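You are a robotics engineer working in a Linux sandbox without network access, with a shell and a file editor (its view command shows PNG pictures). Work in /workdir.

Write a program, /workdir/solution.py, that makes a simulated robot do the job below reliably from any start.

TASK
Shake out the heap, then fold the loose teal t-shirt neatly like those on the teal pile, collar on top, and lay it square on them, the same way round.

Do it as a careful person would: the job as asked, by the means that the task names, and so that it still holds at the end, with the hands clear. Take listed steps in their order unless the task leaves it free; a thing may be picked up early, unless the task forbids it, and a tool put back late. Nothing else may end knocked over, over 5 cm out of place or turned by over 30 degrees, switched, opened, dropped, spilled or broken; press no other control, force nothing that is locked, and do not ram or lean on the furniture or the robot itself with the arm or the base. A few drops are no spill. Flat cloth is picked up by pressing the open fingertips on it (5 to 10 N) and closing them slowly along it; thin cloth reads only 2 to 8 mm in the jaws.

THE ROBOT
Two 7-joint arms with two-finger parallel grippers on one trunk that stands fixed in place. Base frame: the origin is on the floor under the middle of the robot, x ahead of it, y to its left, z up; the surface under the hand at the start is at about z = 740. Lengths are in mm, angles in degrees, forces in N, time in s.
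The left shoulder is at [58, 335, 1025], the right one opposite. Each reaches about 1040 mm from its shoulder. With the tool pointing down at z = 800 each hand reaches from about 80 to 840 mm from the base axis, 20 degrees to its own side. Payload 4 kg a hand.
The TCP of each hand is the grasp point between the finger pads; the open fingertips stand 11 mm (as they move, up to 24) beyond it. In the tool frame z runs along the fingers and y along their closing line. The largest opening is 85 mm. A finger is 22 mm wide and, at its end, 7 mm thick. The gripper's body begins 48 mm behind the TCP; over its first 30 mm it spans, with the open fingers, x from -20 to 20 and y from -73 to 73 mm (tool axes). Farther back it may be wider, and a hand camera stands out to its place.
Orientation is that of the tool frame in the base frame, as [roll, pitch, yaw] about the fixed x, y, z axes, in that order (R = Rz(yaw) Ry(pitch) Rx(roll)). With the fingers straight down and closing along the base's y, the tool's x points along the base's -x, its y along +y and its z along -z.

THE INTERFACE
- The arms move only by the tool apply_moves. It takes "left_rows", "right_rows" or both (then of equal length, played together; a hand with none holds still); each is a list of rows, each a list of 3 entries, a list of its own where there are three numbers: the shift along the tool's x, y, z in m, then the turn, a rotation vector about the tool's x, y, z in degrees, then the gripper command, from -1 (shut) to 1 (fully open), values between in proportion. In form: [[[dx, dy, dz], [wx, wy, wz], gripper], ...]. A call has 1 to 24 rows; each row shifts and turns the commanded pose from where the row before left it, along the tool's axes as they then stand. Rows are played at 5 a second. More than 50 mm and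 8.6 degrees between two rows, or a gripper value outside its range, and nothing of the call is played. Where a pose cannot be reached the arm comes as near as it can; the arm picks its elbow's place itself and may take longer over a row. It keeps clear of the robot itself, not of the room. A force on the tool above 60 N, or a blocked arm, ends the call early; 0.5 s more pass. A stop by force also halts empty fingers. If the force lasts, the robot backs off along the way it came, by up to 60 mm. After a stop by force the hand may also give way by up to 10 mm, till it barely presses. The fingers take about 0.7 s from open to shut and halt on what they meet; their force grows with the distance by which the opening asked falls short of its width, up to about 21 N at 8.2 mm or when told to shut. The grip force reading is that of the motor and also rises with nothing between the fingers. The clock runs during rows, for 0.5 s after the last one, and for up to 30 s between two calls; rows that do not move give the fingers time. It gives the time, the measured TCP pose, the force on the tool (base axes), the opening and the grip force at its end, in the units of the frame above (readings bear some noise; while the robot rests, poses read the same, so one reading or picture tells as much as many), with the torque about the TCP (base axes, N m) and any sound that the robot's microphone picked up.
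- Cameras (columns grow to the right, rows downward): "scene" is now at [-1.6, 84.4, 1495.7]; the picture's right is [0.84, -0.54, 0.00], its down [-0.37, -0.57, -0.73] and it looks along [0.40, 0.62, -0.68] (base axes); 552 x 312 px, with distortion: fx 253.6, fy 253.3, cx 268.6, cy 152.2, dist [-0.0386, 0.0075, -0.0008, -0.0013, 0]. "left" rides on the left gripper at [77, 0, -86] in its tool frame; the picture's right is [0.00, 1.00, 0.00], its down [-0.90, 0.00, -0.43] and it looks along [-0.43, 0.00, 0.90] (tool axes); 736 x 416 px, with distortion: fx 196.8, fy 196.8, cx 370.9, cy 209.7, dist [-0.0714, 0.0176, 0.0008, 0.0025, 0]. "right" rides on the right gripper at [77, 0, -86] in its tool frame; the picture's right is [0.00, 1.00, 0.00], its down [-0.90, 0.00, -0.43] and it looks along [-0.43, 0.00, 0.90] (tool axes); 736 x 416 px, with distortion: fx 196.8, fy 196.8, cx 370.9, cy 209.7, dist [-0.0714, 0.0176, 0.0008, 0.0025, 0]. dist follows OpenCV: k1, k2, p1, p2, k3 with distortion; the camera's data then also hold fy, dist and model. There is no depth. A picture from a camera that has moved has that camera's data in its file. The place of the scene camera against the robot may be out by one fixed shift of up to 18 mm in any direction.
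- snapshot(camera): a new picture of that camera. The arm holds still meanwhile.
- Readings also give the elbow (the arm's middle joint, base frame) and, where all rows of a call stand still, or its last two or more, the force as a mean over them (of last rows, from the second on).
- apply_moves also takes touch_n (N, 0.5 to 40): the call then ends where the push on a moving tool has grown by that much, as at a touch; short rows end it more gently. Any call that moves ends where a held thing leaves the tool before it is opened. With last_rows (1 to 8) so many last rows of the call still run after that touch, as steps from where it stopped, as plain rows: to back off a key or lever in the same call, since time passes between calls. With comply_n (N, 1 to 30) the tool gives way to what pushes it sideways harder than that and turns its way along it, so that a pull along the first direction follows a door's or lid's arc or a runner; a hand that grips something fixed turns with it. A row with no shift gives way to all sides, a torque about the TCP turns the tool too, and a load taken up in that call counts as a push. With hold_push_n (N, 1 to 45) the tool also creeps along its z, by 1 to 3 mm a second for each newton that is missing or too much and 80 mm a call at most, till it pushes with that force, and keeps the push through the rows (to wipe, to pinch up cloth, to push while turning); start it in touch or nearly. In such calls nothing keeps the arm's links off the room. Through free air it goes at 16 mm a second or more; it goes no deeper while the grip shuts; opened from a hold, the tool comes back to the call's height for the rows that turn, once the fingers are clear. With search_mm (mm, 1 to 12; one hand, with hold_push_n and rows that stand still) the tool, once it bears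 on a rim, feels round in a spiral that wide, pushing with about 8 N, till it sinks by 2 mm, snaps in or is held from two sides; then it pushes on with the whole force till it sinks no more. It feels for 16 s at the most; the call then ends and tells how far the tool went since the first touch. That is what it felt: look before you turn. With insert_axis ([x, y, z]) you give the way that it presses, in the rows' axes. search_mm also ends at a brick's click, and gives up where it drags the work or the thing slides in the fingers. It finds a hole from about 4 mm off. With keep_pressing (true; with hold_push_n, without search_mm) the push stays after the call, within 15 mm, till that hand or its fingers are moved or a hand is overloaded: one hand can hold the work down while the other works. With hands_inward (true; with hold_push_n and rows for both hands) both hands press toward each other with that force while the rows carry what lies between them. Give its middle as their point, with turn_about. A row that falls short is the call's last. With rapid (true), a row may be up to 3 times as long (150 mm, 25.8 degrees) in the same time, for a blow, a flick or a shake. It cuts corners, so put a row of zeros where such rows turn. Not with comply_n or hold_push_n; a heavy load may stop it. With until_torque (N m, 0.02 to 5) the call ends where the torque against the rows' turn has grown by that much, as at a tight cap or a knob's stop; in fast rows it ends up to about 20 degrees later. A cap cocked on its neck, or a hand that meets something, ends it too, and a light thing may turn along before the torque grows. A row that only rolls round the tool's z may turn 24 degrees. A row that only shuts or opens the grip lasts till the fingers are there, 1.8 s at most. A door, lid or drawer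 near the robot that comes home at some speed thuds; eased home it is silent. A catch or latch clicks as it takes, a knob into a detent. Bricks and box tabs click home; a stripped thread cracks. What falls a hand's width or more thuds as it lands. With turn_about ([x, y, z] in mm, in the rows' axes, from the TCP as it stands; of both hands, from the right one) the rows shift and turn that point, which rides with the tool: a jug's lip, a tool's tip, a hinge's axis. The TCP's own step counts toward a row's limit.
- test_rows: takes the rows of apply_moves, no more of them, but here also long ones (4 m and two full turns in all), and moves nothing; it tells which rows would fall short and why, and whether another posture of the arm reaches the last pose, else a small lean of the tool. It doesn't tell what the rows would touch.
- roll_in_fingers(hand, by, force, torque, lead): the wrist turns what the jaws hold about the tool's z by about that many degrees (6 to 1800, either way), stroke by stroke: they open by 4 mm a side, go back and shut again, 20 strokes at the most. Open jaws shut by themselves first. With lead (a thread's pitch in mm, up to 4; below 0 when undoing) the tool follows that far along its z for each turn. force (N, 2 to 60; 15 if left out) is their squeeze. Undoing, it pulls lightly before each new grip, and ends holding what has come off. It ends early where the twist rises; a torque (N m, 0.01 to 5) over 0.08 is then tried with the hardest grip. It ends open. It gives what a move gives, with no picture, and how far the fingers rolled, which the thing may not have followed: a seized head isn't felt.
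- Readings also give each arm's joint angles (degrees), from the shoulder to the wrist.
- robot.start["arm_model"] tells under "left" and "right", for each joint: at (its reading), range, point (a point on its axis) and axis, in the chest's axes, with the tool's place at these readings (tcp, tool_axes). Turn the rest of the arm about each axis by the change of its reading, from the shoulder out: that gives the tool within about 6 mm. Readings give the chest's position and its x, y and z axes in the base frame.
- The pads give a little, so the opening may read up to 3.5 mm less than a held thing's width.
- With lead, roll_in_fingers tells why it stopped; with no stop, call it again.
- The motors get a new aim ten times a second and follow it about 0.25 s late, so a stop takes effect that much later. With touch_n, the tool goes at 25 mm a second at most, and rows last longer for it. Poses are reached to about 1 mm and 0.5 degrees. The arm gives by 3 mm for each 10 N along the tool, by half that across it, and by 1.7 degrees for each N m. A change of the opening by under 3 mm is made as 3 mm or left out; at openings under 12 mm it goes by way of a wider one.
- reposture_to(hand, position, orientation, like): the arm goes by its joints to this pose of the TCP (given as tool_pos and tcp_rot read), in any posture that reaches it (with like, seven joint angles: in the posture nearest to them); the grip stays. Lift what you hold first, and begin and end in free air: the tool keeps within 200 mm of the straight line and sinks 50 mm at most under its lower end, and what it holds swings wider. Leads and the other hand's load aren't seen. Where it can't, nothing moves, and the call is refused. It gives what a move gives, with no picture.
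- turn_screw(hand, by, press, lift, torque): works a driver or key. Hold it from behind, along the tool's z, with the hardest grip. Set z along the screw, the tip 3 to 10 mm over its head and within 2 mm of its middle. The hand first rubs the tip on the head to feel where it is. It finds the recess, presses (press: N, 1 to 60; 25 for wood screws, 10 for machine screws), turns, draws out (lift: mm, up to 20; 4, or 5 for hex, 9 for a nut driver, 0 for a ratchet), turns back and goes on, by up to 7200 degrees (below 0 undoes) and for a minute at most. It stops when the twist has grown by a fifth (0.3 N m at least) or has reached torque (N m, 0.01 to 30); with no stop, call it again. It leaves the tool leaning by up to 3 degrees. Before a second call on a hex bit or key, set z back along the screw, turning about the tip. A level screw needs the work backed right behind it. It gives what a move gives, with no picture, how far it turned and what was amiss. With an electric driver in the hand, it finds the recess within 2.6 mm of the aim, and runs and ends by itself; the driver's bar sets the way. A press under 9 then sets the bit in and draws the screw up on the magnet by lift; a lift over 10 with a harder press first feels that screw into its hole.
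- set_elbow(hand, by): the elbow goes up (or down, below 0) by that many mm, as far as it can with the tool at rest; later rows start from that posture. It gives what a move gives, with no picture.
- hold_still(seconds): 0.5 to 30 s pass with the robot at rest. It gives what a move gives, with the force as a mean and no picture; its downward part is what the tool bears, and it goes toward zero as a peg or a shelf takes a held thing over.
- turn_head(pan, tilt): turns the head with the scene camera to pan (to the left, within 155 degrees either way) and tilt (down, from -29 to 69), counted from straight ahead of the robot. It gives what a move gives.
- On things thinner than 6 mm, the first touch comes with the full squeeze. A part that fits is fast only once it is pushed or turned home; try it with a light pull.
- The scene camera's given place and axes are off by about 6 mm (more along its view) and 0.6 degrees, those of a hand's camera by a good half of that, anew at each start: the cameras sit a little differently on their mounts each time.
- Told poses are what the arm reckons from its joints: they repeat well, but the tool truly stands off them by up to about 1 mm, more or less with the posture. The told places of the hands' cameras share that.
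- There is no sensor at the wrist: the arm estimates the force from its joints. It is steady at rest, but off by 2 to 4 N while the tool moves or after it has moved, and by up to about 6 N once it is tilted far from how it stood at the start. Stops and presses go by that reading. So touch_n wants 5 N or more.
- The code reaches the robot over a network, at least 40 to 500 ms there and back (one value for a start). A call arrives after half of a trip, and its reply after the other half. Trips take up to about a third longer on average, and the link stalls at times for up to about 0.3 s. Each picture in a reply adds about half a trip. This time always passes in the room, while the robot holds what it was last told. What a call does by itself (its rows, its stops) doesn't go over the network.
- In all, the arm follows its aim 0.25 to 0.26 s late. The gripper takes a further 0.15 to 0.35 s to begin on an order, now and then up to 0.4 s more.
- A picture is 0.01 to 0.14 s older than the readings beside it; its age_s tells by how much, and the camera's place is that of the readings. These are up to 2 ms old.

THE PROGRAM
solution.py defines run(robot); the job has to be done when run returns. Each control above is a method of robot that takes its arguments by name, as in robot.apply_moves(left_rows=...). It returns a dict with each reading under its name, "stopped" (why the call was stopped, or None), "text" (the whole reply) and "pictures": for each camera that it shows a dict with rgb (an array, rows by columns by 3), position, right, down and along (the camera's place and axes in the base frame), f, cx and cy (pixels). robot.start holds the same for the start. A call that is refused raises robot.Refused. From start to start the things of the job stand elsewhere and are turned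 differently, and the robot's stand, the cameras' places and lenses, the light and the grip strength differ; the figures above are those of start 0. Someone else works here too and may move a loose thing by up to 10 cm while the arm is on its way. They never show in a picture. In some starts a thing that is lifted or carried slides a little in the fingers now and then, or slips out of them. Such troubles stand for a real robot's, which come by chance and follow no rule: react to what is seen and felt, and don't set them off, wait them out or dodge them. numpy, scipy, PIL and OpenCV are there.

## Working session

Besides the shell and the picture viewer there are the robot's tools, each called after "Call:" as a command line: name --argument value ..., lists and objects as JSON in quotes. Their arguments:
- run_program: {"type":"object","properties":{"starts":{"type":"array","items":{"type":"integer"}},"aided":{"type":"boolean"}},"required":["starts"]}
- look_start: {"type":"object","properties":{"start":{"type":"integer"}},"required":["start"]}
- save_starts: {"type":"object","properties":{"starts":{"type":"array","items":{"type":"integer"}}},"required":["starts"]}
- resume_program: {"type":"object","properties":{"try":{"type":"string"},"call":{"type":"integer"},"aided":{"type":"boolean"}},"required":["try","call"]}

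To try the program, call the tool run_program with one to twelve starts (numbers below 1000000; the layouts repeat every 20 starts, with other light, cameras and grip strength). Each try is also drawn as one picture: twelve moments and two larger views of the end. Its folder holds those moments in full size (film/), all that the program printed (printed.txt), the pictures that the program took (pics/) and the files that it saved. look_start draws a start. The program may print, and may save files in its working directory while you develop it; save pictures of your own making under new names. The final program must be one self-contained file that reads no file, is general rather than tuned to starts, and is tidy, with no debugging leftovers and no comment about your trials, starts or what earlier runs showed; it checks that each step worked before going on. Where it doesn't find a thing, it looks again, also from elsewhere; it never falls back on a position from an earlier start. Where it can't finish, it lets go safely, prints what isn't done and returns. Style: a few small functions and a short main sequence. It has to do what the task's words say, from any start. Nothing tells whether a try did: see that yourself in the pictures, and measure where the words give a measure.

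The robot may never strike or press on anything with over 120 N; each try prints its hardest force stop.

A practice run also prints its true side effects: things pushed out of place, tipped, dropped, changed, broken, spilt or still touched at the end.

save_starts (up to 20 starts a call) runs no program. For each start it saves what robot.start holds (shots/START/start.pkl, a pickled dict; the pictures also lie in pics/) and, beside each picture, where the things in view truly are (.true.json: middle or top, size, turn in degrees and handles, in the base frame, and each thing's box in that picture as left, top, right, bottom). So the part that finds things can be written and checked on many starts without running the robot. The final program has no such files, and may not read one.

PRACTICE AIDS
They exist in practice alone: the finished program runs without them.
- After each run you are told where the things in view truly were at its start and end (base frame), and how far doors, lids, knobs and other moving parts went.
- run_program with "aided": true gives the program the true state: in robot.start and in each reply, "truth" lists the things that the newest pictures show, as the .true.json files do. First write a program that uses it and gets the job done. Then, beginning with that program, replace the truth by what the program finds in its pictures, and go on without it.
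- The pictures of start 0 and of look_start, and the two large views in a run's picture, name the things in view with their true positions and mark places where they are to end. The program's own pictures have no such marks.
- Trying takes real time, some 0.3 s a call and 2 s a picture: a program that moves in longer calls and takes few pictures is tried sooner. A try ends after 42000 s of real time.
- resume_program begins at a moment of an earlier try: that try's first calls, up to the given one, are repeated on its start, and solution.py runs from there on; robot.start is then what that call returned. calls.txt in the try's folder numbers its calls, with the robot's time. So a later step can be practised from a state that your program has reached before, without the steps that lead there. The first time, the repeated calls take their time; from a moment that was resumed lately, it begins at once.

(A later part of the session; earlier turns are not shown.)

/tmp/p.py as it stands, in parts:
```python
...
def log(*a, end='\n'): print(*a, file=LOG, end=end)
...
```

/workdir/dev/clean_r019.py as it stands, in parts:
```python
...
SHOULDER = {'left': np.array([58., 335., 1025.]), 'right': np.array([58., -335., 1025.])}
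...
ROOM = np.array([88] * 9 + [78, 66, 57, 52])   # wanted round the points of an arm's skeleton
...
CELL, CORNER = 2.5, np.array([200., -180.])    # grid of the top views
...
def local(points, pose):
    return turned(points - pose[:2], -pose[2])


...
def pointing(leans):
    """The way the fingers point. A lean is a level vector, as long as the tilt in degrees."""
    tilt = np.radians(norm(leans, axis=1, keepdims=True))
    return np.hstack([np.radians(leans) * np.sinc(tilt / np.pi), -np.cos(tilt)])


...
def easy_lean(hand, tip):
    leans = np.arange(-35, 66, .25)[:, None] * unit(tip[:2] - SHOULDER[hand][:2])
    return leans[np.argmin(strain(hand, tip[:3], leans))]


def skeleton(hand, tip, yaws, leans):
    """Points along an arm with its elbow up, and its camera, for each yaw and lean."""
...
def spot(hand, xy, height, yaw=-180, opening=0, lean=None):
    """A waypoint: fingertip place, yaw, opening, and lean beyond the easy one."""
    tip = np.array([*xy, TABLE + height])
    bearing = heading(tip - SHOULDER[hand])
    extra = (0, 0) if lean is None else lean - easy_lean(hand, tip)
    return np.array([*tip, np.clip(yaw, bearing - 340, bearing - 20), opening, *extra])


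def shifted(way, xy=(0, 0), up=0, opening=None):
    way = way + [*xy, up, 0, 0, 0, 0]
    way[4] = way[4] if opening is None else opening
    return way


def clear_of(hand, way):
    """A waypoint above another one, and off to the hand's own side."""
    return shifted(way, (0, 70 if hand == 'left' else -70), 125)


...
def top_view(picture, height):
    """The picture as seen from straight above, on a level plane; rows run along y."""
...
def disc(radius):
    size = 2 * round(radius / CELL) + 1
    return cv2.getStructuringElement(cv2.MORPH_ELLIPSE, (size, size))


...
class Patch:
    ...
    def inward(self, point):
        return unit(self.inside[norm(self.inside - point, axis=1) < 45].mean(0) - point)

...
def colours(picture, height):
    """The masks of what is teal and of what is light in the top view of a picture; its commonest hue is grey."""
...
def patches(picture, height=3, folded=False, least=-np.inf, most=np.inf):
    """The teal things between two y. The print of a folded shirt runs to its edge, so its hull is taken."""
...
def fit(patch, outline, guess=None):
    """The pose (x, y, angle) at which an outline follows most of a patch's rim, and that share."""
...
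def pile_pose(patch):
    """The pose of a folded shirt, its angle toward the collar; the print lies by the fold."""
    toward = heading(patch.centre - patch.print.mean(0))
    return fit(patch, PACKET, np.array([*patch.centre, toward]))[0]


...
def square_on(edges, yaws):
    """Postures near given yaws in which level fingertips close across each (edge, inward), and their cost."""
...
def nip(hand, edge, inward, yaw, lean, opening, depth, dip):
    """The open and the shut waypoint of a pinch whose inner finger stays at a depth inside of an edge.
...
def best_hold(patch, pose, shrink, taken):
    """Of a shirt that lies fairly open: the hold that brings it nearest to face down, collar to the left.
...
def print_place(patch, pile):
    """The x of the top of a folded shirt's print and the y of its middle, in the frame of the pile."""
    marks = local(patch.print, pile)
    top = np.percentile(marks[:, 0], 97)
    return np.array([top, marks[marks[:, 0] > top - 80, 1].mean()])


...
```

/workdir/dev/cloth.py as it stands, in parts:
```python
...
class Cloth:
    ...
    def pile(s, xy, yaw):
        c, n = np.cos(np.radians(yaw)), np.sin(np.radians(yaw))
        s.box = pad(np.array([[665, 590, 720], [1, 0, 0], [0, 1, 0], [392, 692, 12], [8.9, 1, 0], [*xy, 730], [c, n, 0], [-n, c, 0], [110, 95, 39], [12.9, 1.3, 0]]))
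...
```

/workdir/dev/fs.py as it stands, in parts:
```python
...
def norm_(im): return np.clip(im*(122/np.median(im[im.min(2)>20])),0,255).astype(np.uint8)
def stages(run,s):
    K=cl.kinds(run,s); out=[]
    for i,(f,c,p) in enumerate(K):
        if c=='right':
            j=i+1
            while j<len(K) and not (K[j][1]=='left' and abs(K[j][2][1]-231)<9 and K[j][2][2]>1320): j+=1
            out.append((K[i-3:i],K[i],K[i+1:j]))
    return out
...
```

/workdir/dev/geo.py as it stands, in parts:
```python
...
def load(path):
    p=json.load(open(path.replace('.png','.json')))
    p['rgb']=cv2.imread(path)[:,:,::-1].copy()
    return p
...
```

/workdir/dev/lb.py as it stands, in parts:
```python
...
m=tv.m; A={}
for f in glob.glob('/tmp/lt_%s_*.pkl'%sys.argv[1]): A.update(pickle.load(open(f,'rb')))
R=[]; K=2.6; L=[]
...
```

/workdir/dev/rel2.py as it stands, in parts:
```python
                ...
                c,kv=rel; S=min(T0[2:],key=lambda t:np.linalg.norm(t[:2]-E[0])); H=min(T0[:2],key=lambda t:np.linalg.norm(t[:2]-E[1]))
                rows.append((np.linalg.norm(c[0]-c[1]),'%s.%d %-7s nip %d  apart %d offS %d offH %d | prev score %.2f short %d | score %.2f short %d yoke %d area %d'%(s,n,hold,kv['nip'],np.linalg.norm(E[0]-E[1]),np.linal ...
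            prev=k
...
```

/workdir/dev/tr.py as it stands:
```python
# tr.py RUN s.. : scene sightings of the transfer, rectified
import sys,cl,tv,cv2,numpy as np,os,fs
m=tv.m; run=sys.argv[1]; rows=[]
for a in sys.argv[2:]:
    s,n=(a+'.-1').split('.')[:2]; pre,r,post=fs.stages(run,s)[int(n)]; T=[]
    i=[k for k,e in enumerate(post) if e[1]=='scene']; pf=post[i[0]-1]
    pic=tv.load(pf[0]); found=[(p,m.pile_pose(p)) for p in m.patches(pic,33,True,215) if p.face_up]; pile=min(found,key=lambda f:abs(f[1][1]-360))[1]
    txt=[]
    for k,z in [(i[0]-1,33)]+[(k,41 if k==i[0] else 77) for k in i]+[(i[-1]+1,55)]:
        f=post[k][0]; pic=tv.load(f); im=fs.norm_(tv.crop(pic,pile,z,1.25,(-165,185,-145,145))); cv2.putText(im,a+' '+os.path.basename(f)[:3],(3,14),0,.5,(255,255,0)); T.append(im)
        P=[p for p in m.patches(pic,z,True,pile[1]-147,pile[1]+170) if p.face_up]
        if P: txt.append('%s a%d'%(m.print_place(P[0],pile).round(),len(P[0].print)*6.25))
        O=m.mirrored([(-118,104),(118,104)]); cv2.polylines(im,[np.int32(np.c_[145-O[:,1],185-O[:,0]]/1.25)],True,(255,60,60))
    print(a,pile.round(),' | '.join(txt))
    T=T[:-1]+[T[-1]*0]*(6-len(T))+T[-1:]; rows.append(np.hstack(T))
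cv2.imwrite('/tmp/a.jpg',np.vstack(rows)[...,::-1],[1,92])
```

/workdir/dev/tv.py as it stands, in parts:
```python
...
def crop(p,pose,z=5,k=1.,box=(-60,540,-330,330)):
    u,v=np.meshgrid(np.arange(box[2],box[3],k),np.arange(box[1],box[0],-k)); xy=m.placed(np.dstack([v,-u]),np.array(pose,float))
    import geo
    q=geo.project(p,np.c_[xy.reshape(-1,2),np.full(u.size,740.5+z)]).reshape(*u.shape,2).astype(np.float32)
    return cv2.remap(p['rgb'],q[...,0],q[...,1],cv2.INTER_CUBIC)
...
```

View /tmp/a.jpg

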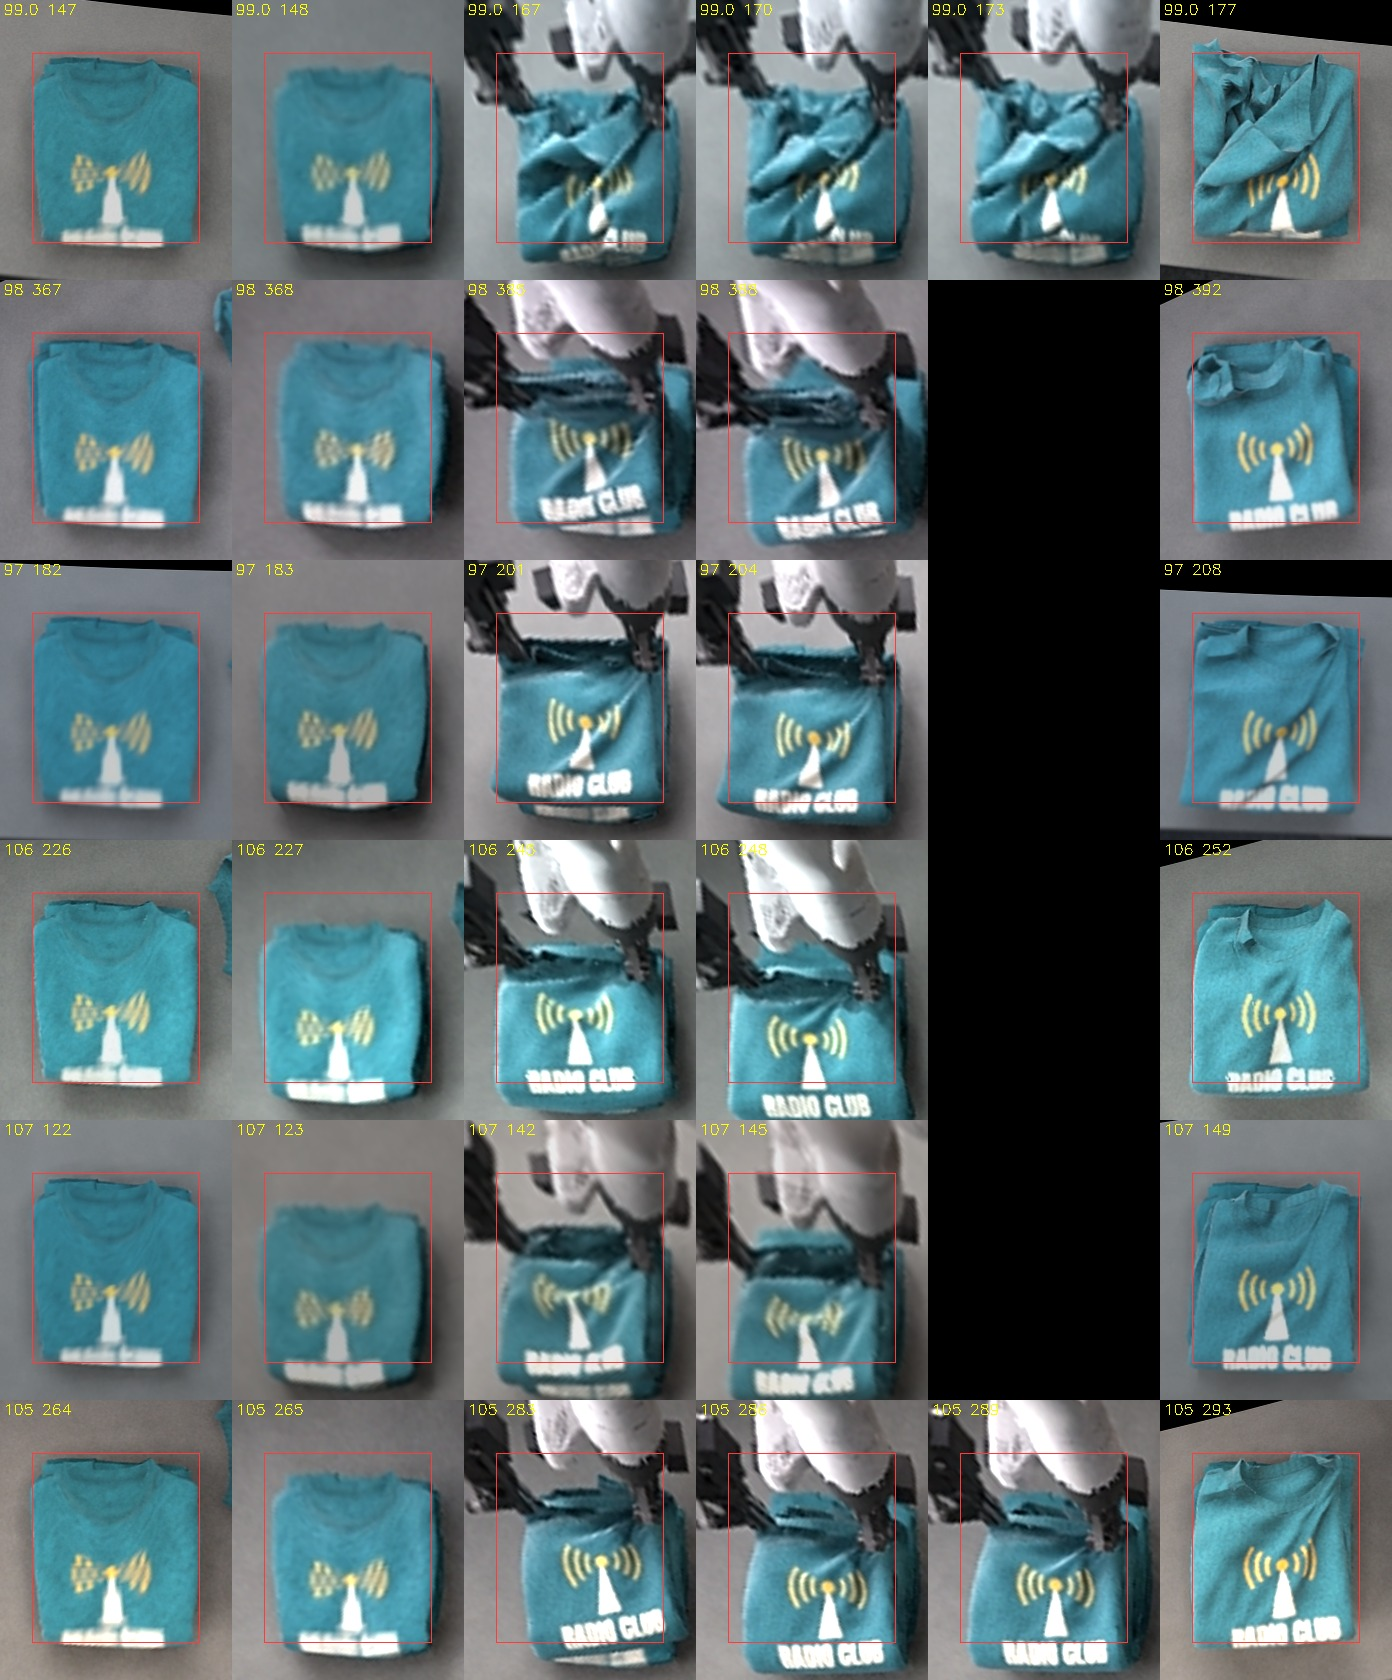

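```bash
cd /workdir/dev; python tr.py 019 96 101 102 103 104; cat > th.py <<'E'
# th.py RUN: the holds that were chosen, with what came of them
import sys,pickle,glob,tv,numpy as np
m=tv.m; A={}
for f in glob.glob('/tmp/lt_%s_*.pkl'%sys.argv[1]): A.update(pickle.load(open(f,'rb')))
for s in sys.argv[2:]:
    L=A[s]; taken=[]
    if s=='103': 
        names=['start','heap','tip','ends','corner','hem','top','hem','top','side','top','side']; L=[(n,*l[1:]) for n,l in zip(names,L)]
    for i,l in enumerate(L[:-1]):
        taken=[] if l[0]=='start' else taken+[l[0]]
        nx=L[i+1]
        if nx[0] not in('top','side'): continue
        P=max(m.patches(tv.load(l[1]),3,most=600),key=lambda q:q.area)
        pose,score,shrink=max(((*m.fit(P,m.SHIRT*(k,1)),k) for k in (1,.9,.8)),key=lambda f:f[1])
        name,edges,how=m.best_hold(P,pose,shrink,taken)
        loc=[m.local(e[0],pose).round().astype(int).tolist() for e in edges]
        print('%s.%d'%(s,i+1),l[0].ljust(6),'up  ' if l[6] else 'down','%4.0f'%pose[2],'k',shrink,'->',name.ljust(4),loc,'apart %d'%np.linalg.norm(edges[0][0]-edges[1][0]),np.round(how[:1]),'=> o%d t%d b%d y%d'%nx[4],nx[2].round(),flush=True)
E
(python th.py 019 96 97 98 99 101 > /tmp/m1.txt &  python th.py 019 100 102 103 104 105 106 107 > /tmp/m2.txt; wait); cat /tmp/m1.txt /tmp/m2.txt
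```

```text
96 [502. 352.  -7.] [-12.   6.] a5900 | [-28.  -5.] a6768 | [-39.   8.] a7162 | [-41.  -1.] a7256 | [-12.   8.] a5318
101 [463. 350.  14.] [-12.   6.] a6025 | [-10. -14.] a7143 | [ -6. -13.] a8937 | [-1.  2.] a7131
102 [502. 347. -23.] [-13.   5.] a6068 | [-23.  -1.] a6600 | [-31.   1.] a7875 | [-10.   9.] a6312
103 [507. 366. -12.] [-13.   6.] a6025 | [-26.   3.] a6437 | [-16.  -3.] a8175 | [-38.   0.] a7743 | [-6.  2.] a7700
104 [459. 339.   5.] [-13.   6.] a6106 | [-20.  12.] a6675 | [-28.  12.] a7731 | [-8.  8.] a5806
96.4 ends   up    -48 k 1 -> top  [[403, 199], [400, -195]] apart 394 [400] => o12 t14 b86 y86 [ 737.  195. -180.]
96.5 top    down -180 k 1 -> side [[362, 265], [18, 160]] apart 359 [364.] => o8 t8 b2 y2 [537. -12.  83.]
97.4 ends   up    -38 k 1 -> top  [[406, 200], [399, -197]] apart 396 [400] => o21 t9 b8 y8 [ 768.  194. -179.]
97.5 top    down -179 k 1 -> side [[348, 258], [23, 166]] apart 337 [362.] => o30 t4 b36 y36 [544.  -2.  86.]
97.7 hem    up     -1 k 1 -> top  [[406, 201], [411, -204]] apart 405 [400] => o18 t6 b110 y110 [759. 191. 178.]
97.8 top    down  178 k 1 -> side [[385, 244], [15, 166]] apart 378 [356.] => o28 t21 b113 y113 [544.  -3.  84.]
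97.9 side   down   86 k 0.9 -> top  [[373, -215], [335, 263]] apart 480 [455] => o18 t-2 b93 y93 [755. 183. 178.]
97.10 top    down  178 k 1 -> side [[371, 261], [15, 176]] apart 365 [363.] => o15 t2 b7 y7 [557. -10.  87.]
98.5 corner up    -74 k 1 -> top  [[412, 195], [406, -202]] apart 397 [400] => o17 t4 b40 y40 [ 763.  193. -179.]
98.6 top    down -179 k 1 -> side [[345, 260], [18, 171]] apart 338 [362.] => o18 t7 b28 y28 [538.  -3.  86.]
98.8 hem    up     -1 k 1 -> top  [[402, 199], [407, -209]] apart 407 [400] => o17 t5 b95 y95 [ 770.  204. -178.]
98.9 top    down -178 k 1 -> side [[399, 207], [19, 169]] apart 381 [344.] => o10 t39 b34 y33 [542. -32.  90.]
98.10 side   down   90 k 1 -> top  [[404, -205], [387, 217]] apart 422 [455] => o15 t6 b56 y56 [ 748.  189. -178.]
98.11 top    down -178 k 1 -> side [[346, 225], [19, 172]] apart 331 [348.] => o22 t2 b35 y35 [542.  14.  90.]
98.13 hem    up     -4 k 1 -> top  [[401, 200], [413, -202]] apart 402 [400] => o19 t2 b90 y90 [ 753.  207. -178.]
98.14 top    down -178 k 1 -> side [[395, 228], [17, 175]] apart 381 [350.] => o18 t10 b106 y106 [534.   1.  87.]
98.16 hem    up      4 k 1 -> top  [[412, 194], [408, -207]] apart 400 [400] => o9 t5 b118 y118 [760. 177. 180.]
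98.17 top    down  180 k 1 -> side [[389, 211], [21, 170]] apart 369 [344.] => o23 t16 b106 y106 [535.  -1.  87.]
98.19 hem    up      6 k 1 -> top  [[408, 113], [410, -209]] apart 321 [400] => o8 t211 b227 y227 [ 787. -172.  160.]
98.22 ends   up     46 k 1 -> top  [[408, 195], [359, -258]] apart 455 [455] => o9 t2 b120 y120 [738. 185. 176.]
98.23 top    down  176 k 1 -> side [[359, 245], [12, 177]] apart 353 [357.] => o9 t7 b90 y90 [545.  -3.  86.]
98.25 hem    up      0 k 1 -> top  [[408, 199], [401, -198]] apart 397 [400] => o17 t-2 b94 y94 [ 756.  196. -180.]
98.26 top    down -180 k 1 -> side [[363, 240], [15, 174]] apart 354 [355.] => o14 t34 b24 y4 [535.  -5.  86.]
99.6 corner down   72 k 1 -> top  [[409, -203], [351, 266]] apart 472 [455] => o14 t4 b97 y97 [752. 187. 176.]
99.7 top    down  176 k 1 -> side [[364, 262], [21, 172]] apart 354 [363.] => o14 t21 b10 y2 [525.  -9.  85.]
99.19 hem    down    6 k 0.9 -> side [[205, 97], [18, 161]] apart 198 [344.] => o34 t141 b253 y253 [ 702.  160. -118.]
99.23 corner up     76 k 1 -> top  [[403, -199], [374, 244]] apart 443 [455] => o19 t12 b98 y98 [ 760.  199. -180.]
99.24 top    up   -180 k 1 -> side [[368, 254], [17, 169]] apart 360 [360.] => o13 t12 b10 y7 [527. -10.  84.]
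99.26 hem    up     -1 k 1 -> top  [[401, 206], [408, -197]] apart 402 [400] => o19 t-2 b103 y103 [ 758.  197. -180.]
101.5 hem    down  -11 k 1 -> top  [[410, 170], [399, -194]] apart 363 [400] => o15 t6 b106 y106 [758. 183. 176.]
101.6 top    up    176 k 1 -> side [[377, 223], [22, 171]] apart 358 [348.] => o22 t6 b78 y78 [525.  -7.  82.]
101.8 hem    up      4 k 1 -> top  [[399, 192], [406, -139]] apart 331 [400] => o12 t5 b42 y42 [ 771.  207. -177.]
101.9 top    down -177 k 1 -> side [[383, 225], [17, 173]] apart 370 [349.] => o10 t47 b35 y5 [534. -11.  83.]
101.10 side   down   82 k 0.9 -> top  [[362, -199], [319, 264]] apart 465 [455] => o18 t2 b82 y82 [757. 191. 178.]
101.11 top    down  178 k 1 -> side [[361, 246], [18, 173]] apart 350 [357.] => o16 t10 b2 y2 [533.   3.  88.]
100.6 hem    up      2 k 1 -> top  [[402, 197], [404, -200]] apart 397 [400] => o23 t6 b15 y15 [778. 178. 178.]
100.7 top    down  178 k 1 -> side [[384, 230], [18, 168]] apart 370 [351.] => o18 t23 b25 y25 [550.   4.  86.]
100.8 side   down   86 k 1 -> top  [[403, -199], [355, 251]] apart 452 [455] => o19 t4 b74 y74 [769. 172. 180.]
100.9 top    down  180 k 1 -> side [[369, 223], [17, 175]] apart 355 [348.] => o8 t7 b9 y9 [542.   6.  89.]
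100.15 corner down   72 k 1 -> top  [[399, -198], [353, 280]] apart 480 [455] => o18 t2 b111 y111 [772. 193. 178.]
100.16 top    down  178 k 1 -> side [[375, 242], [16, 175]] apart 365 [356.] => o17 t5 b10 y10 [559.   1.  87.]
100.25 corner down  -83 k 0.9 -> top  [[369, -217], [405, 101]] apart 320 [400] => o8 t197 b272 y272 [779. 238. 174.]
102.5 corner down   72 k 1 -> top  [[406, -202], [354, 264]] apart 469 [455] => o23 t6 b98 y98 [ 753.  204. -180.]
102.6 top    down -180 k 1 -> side [[390, 246], [22, 174]] apart 375 [357.] => o12 t47 b34 y2 [544. -30.  84.]
102.7 side   down   84 k 0.9 -> top  [[360, -199], [324, 265]] apart 465 [455] => o15 t8 b88 y88 [ 745.  198. -180.]
102.8 top    down -180 k 1 -> side [[370, 243], [22, 168]] apart 355 [356.] => o12 t12 b2 y-2 [528. -18.  86.]
103.6 hem    up      4 k 0.9 -> top  [[376, 130], [356, -197]] apart 327 [400] => o14 t4 b42 y42 [ 769.  216. -170.]
103.8 hem    up      0 k 1 -> top  [[405, 204], [412, -201]] apart 405 [400] => o14 t-2 b107 y107 [ 776.  205. -178.]
103.9 top    down -178 k 1 -> side [[393, 204], [16, 173]] apart 378 [344.] => o10 t35 b45 y45 [542. -14.  92.]
103.10 side   down   91 k 0.9 -> top  [[363, -199], [348, 209]] apart 408 [455] => o14 t4 b60 y60 [ 758.  178. -180.]
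103.11 top    down -180 k 1 -> side [[343, 228], [15, 171]] apart 333 [350.] => o7 t14 b10 y4 [531.   3.  87.]
104.6 hem    up     -4 k 1 -> top  [[409, 202], [403, -187]] apart 388 [400] => o15 t10 b47 y47 [ 768.  186. -177.]
104.7 top    down -177 k 1 -> side [[310, 228], [19, 164]] apart 298 [350.] => o72 t8 b58 y58 [524.   9.  88.]
104.9 hem    up      1 k 1 -> top  [[410, 199], [357, -262]] apart 464 [455] => o20 t-2 b109 y109 [730. 160. 172.]
104.10 top    down  172 k 1 -> side [[347, 267], [16, 174]] apart 343 [364.] => o15 t7 b74 y74 [536. -14.  84.]
104.12 hem    up     -2 k 1 -> top  [[410, 200], [419, -190]] apart 390 [400] => o21 t2 b62 y62 [ 767.  207. -178.]
104.13 top    down -178 k 1 -> side [[376, 264], [15, 172]] apart 372 [364.] => o12 t4 b7 y7 [532. -13.  82.]
105.5 corner up    -82 k 0.9 -> top  [[379, 221], [392, -150]] apart 371 [400] => o22 t21 b14 y14 [ 772.  205. -172.]
105.6 top    down -172 k 1 -> side [[331, 224], [30, 173]] apart 305 [348.] => o8 t4 b9 y9 [533.  -0.  84.]
105.13 hem    up     -1 k 1 -> top  [[408, 199], [420, -196]] apart 395 [400] => o25 t2 b79 y79 [ 770.  208. -178.]
105.14 top    down -178 k 1 -> side [[372, 266], [16, 173]] apart 367 [364.] => o14 t7 b8 y2 [552. -11.  82.]
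106.5 hem    up    -76 k 1 -> top  [[412, 204], [384, -145]] apart 350 [400] => o12 t7 b27 y27 [752. 177. 179.]
106.6 top    down  179 k 1 -> side [[311, 217], [18, 172]] apart 295 [345.] => o17 t69 b59 y33 [500. -45.  86.]
106.8 hem    up      1 k 1 -> side [[373, -214], [26, -162]] apart 350 [344.] => o11 t16 b19 y19 [505. -18.  83.]
106.9 side   down   83 k 1 -> top  [[398, -195], [361, 264]] apart 460 [455] => o12 t6 b117 y117 [ 733.  209. -178.]
106.10 top    down -178 k 1 -> side [[381, 240], [20, 169]] apart 368 [355.] => o10 t55 b33 y2 [530. -45.  79.]
106.11 side   down   79 k 1 -> top  [[408, -200], [356, 276]] apart 479 [455] => o9 t4 b107 y107 [ 736.  211. -180.]
106.12 top    down -180 k 1 -> side [[368, 252], [17, 171]] apart 360 [360.] => o9 t56 b39 y5 [533. -41.  80.]
106.13 side   down   80 k 1 -> top  [[409, -195], [357, 268]] apart 465 [455] => o6 t6 b105 y105 [ 727.  203. -180.]
106.14 top    down -180 k 1 -> side [[367, 253], [19, 168]] apart 358 [360.] => o8 t18 b18 y6 [536. -29.  84.]
107.4 ends   up    -38 k 1 -> top  [[400, 198], [400, -189]] apart 387 [400] => o19 t5 b6 y6 [ 771.  203. -178.]
107.5 top    down -178 k 1 -> side [[348, 261], [21, 170]] apart 338 [363.] => o14 t5 b13 y13 [544. -10.  84.]
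```

```bash
cd /workdir/dev
python - <<'E'
import sys,pickle,glob,tv,numpy as np
m=tv.m; A={}
for f in glob.glob('/tmp/lt_019_*.pkl'): A.update(pickle.load(open(f,'rb')))
for s,L in A.items():
  for i,l in enumerate(L[:-1]):
    if L[i+1][0]!='tip': continue
    P=max(m.patches(tv.load(l[1]),3,most=600),key=lambda q:q.area)
    apart=np.linalg.norm(P.rim[:,None]-P.rim,axis=2); ends=P.rim[list(np.unravel_index(np.argmax(apart),apart.shape))]
    c=max(ends,key=lambda e:e[0]-e[1]); st=m.square_on([(c,P.inward(c))],[-170])[0]['left']
    w=m.nip('left',c,P.inward(c),*st,42,36,0)[0]
    out=[]
    for park in ((520,-130),(470,-260)):
        r=m.spot('right',park,230); B=m.skeleton('right',r[:3],np.array([r[3]]),m.easy_lean('right',r)[None])[0]
        g=[]
        for q in (m.clear_of('left',w),m.shifted(w,up=30)):
            a=m.skeleton('left',q[:3],np.array([q[3]]),(m.easy_lean('left',q)+q[5:])[None])[0]
            g.append((np.linalg.norm(a[:,None]-B,axis=2)-m.ROOM-m.ROOM[:,None]).min())
        out.append(np.round(g))
    wrist=w[:3]-m.HAND*m.pointing(st[1][None])[0]
    print(s,i,c,'yaw %.0f'%st[0],st[1].round(),'wrist %.0f'%np.linalg.norm(wrist-m.SHOULDER['left']),out)
E
grep -n -B6 -A6 "^27[0-9] " ../runs/019_start100/calls.txt | sed -n 1,5p; awk '$3=="snapshot"{print $1,$2}' ../runs/019_start100/calls.txt | tail -12 | tr '\n' ';'
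```

```text
96 1 [512.5 212.5] yaw -150 [-0. -0.] wrist 463 [array([261., 206.]), array([390., 336.])]
97 1 [645. 315.] yaw -107 [-0. -0.] wrist 574 [array([353., 305.]), array([477., 439.])]
98 1 [527.5 200. ] yaw -156 [-0. -0.] wrist 481 [array([249., 194.]), array([379., 325.])]
98 19 [835. -40.] yaw -241 [ 21. -38.] wrist 670 [array([196., 178.]), array([313., 310.])]
99 1 [632.5 250. ] yaw -128 [-0. -0.] wrist 569 [array([301., 249.]), array([434., 384.])]
99 8 [652.5  50. ] yaw -141 [-0. -0.] wrist 647 [array([123.,  57.]), array([262., 195.])]
99 10 [825. 335.] yaw -120 [16. 28.] wrist 680 [array([247., 197.]), array([382., 336.])]
99 19 [822.5  55. ] yaw -245 [ 15. -33.] wrist 674 [array([240., 238.]), array([368., 353.])]
101 1 [645. 270.] yaw -106 [-0. -0.] wrist 577 [array([314., 265.]), array([448., 399.])]
102 1 [632.5 267.5] yaw -97 [-0. -0.] wrist 565 [array([308., 258.]), array([441., 392.])]
100 1 [635. 205.] yaw -108 [-0. -0.] wrist 578 [array([255., 199.]), array([390., 333.])]
100 11 [570.  187.5] yaw -136 [-0. -0.] wrist 522 [array([236., 182.]), array([370., 317.])]
100 18 [677.5 172.5] yaw -130 [-0. -0.] wrist 628 [array([238., 179.]), array([374., 317.])]
100 22 [672.5 -20. ] yaw -140 [9. 8.] wrist 676 [array([  9., -60.]), array([144.,  77.])]
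100 25 [792.5 297.5] yaw -123 [11. 17.] wrist 671 [array([265., 217.]), array([398., 356.])]
103 1 [590. 225.] yaw -107 [-0. -0.] wrist 530 [array([268., 213.]), array([402., 349.])]
104 1 [547.5 282.5] yaw -131 [-0. -0.] wrist 482 [array([327., 272.]), array([458., 404.])]
105 1 [620.  312.5] yaw -92 [-0. -0.] wrist 549 [array([348., 299.]), array([475., 432.])]
105 8 [610.  217.5] yaw -127 [-0. -0.] wrist 552 [array([269., 215.]), array([404., 349.])]
106 1 [675. 300.] yaw -88 [ 0. -0.] wrist 605 [array([337., 291.]), array([468., 425.])]
107 1 [645.  282.5] yaw -115 [-0. -0.] wrist 577 [array([327., 278.]), array([461., 413.])]
264-264 690.5 s apply_moves
265-265 691.9 s apply_moves
266-266 694.2 s apply_moves
267-267 695.2 s apply_moves
268-268 698.4 s apply_moves
```

```bash
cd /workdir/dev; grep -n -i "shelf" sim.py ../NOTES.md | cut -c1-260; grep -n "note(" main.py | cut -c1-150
```

```text
sim.py:133:                    if x[0] > 740 - r and x[1] < -235 + r: s.warn('shelf', h, x.round())
../NOTES.md:3:- table x 265..1065, y -110..1290, z 740; shelf right of y<-200. heap ~(545,435) top z 830. pile x 420..515,y 717..870, yaw -58..-116 (-90 = collar to +x), 215 wide x 244 long, top z 781
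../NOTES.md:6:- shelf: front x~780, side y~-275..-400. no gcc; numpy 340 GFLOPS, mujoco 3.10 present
388:            note('pile', patch, pose, PACKET, z=height, error=error)
450:    note('release thin', corners=[], w=min(arms.state[h + '_grip_width'] for h in hands))
486:    note('release', corners=[*arms.tips()[:, :2], np.multiply(away, 100).ravel()], h=arms.tips()[0, 2])
642:        note('hold %s %d' % (name, how[0]), corners=[edge[0] for edge in edges], score=score, shrink=shrink, cost=awkward(edges))
647:    note('hold %s' % name, corners=corners, score=score)
662:        note('lay', patch, pose, SHIRT, score=score, out=misfit(patch, SHIRT, pose)[0], short=misfit(patch, BODY, pose)[1], yoke=misfit(patch, YOK
706:            note('side', patch, pose, SHIRT, z=5)
713:    note('strip', patch, pose, STRIP, z=5, out=out, width=width, hemwidth=at_hem, hem=patch.ends(pose, -1, (-50, 0, 50)).mean())
722:        note('collar', patch, pose, STRIP, z=6, along=shift[0], across=shift[1], width=np.ptp(patch.sides(pose, 400)))
757:    note('packet', patch, pose, PACKET, z=12, out=misfit(patch, PACKET, pose)[0], length=length, width=width)
837:        note('release off', corners=[], short=short, aside=aside)
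852:    note('release dropped', corners=[], area=beyond.sum() * CELL ** 2)
901:    note('laid', patch, pile, PACKET, z=55, out=overhang, top=top, middle=middle)
978:def note(*things, **named):
```

```bash
cd /workdir/dev; cat > ro.py <<'E'
# ro.py RUN s.. : roughness of the laid shirt (and of the bare pile) in the checking picture
import sys,cl,tv,cv2,numpy as np,os,fs
m=tv.m; run=sys.argv[1]; R=[]
def rough(pic,z,pile):
    view=m.top_view(pic,z).astype(np.float32); teal,light=m.colours(pic,z)
    xy=np.dstack(np.meshgrid(np.arange(350)*m.CELL+m.CORNER[0],np.arange(560)*m.CELL+m.CORNER[1])); q=m.local(xy,pile)
    box=(np.abs(q[...,0])<135)&(np.abs(q[...,1])<125)
    mask=cv2.erode(teal,m.disc(7))*box
    g=np.log(view[...,1]+view[...,2]+2); w=mask.astype(np.float32)
    bl=lambda s:cv2.GaussianBlur(g*w,(0,0),s)/np.maximum(cv2.GaussianBlur(w,(0,0),s),1e-3)
    d=(bl(.8)-bl(6))*w
    a=np.abs(d[mask>0]); low=(mask>0)&(q[...,0]<45)
    return d,q,'rms %.3f dark12 %4d dark20 %4d | low rms %.3f dark8 %4d'%(np.sqrt((a**2).mean()),(d<-.12).sum()*6.25,(d<-.2).sum()*6.25,np.sqrt((d[low]**2).mean()),(d[low]<-.08).sum()*6.25)
for a in sys.argv[2:]:
    s,n=(a+'.-1').split('.')[:2]; pre,r,post=fs.stages(run,s)[int(n)]
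    i=[k for k,e in enumerate(post) if e[1]=='scene']; pic=tv.load(post[i[0]-1][0])
    found=[(p,m.pile_pose(p)) for p in m.patches(pic,33,True,215) if p.face_up]; pile=min(found,key=lambda f:abs(f[1][1]-360))[1]
    t0=rough(pic,33,pile)[2]; pic=tv.load(post[i[-1]+1][0]); d,q,t=rough(pic,55,pile)
    P=[p for p in m.patches(pic,55,True,pile[1]-147,pile[1]+170) if p.face_up][0]
    mk=m.local(P.print,pile); low=mk[mk[:,0]<np.percentile(mk[:,0],97)-95]; 
    over=(np.abs(m.local(P.rim,pile))-(m.LENGTH/2+4,m.WIDTH/2+4)).max()
    print(a.ljust(5),t,'| over %.0f'%over,'print',m.print_place(P,pile).round(),'|| pile',t0[:10])
    im=fs.norm_(tv.crop(pic,pile,55,.85,(-150,150,-140,140))); cv2.putText(im,a,(3,14),0,.5,(255,255,0)); R.append(im)
R+=[R[0]*0]*(-len(R)%4); cv2.imwrite('/tmp/a.jpg',np.vstack([np.hstack(R[i:i+4]) for i in range(0,len(R),4)])[...,::-1],[1,92])
E
python ro.py 019 96 97 98 99.0 101 102 103 104 105 106 107
```

```text
96    rms 0.077 dark12 1475 dark20  712 | low rms 0.043 dark8  562 | over 0 print [-12.   8.] || pile rms 0.031 
97    rms 0.101 dark12 2925 dark20 1525 | low rms 0.067 dark8 2062 | over 11 print [-11.  -2.] || pile rms 0.028 
98    rms 0.136 dark12 4518 dark20 2437 | low rms 0.114 dark8 2956 | over 6 print [-5. -0.] || pile rms 0.039 
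99.0  rms 0.190 dark12 5425 dark20 3537 | low rms 0.172 dark8 4350 | over 13 print [-17. -16.] || pile rms 0.031 
101   rms 0.094 dark12 2743 dark20 1400 | low rms 0.063 dark8 1718 | over 11 print [-1.  2.] || pile rms 0.030 
102   rms 0.086 dark12 2537 dark20  975 | low rms 0.064 dark8 1912 | over 8 print [-10.   9.] || pile rms 0.041 
103   rms 0.076 dark12 2693 dark20  312 | low rms 0.077 dark8 2906 | over 8 print [-6.  2.] || pile rms 0.030 
104   rms 0.075 dark12 1675 dark20  643 | low rms 0.054 dark8 1287 | over 11 print [-8.  8.] || pile rms 0.031 
105   rms 0.116 dark12 4362 dark20 1943 | low rms 0.100 dark8 3106 | over 3 print [-3. -5.] || pile rms 0.037 
106   rms 0.087 dark12 2300 dark20 1062 | low rms 0.059 dark8 1612 | over 11 print [-14.  -3.] || pile rms 0.037 
107   rms 0.074 dark12 2093 dark20  575 | low rms 0.063 dark8 2068 | over 7 print [-9. -2.] || pile rms 0.030 
```

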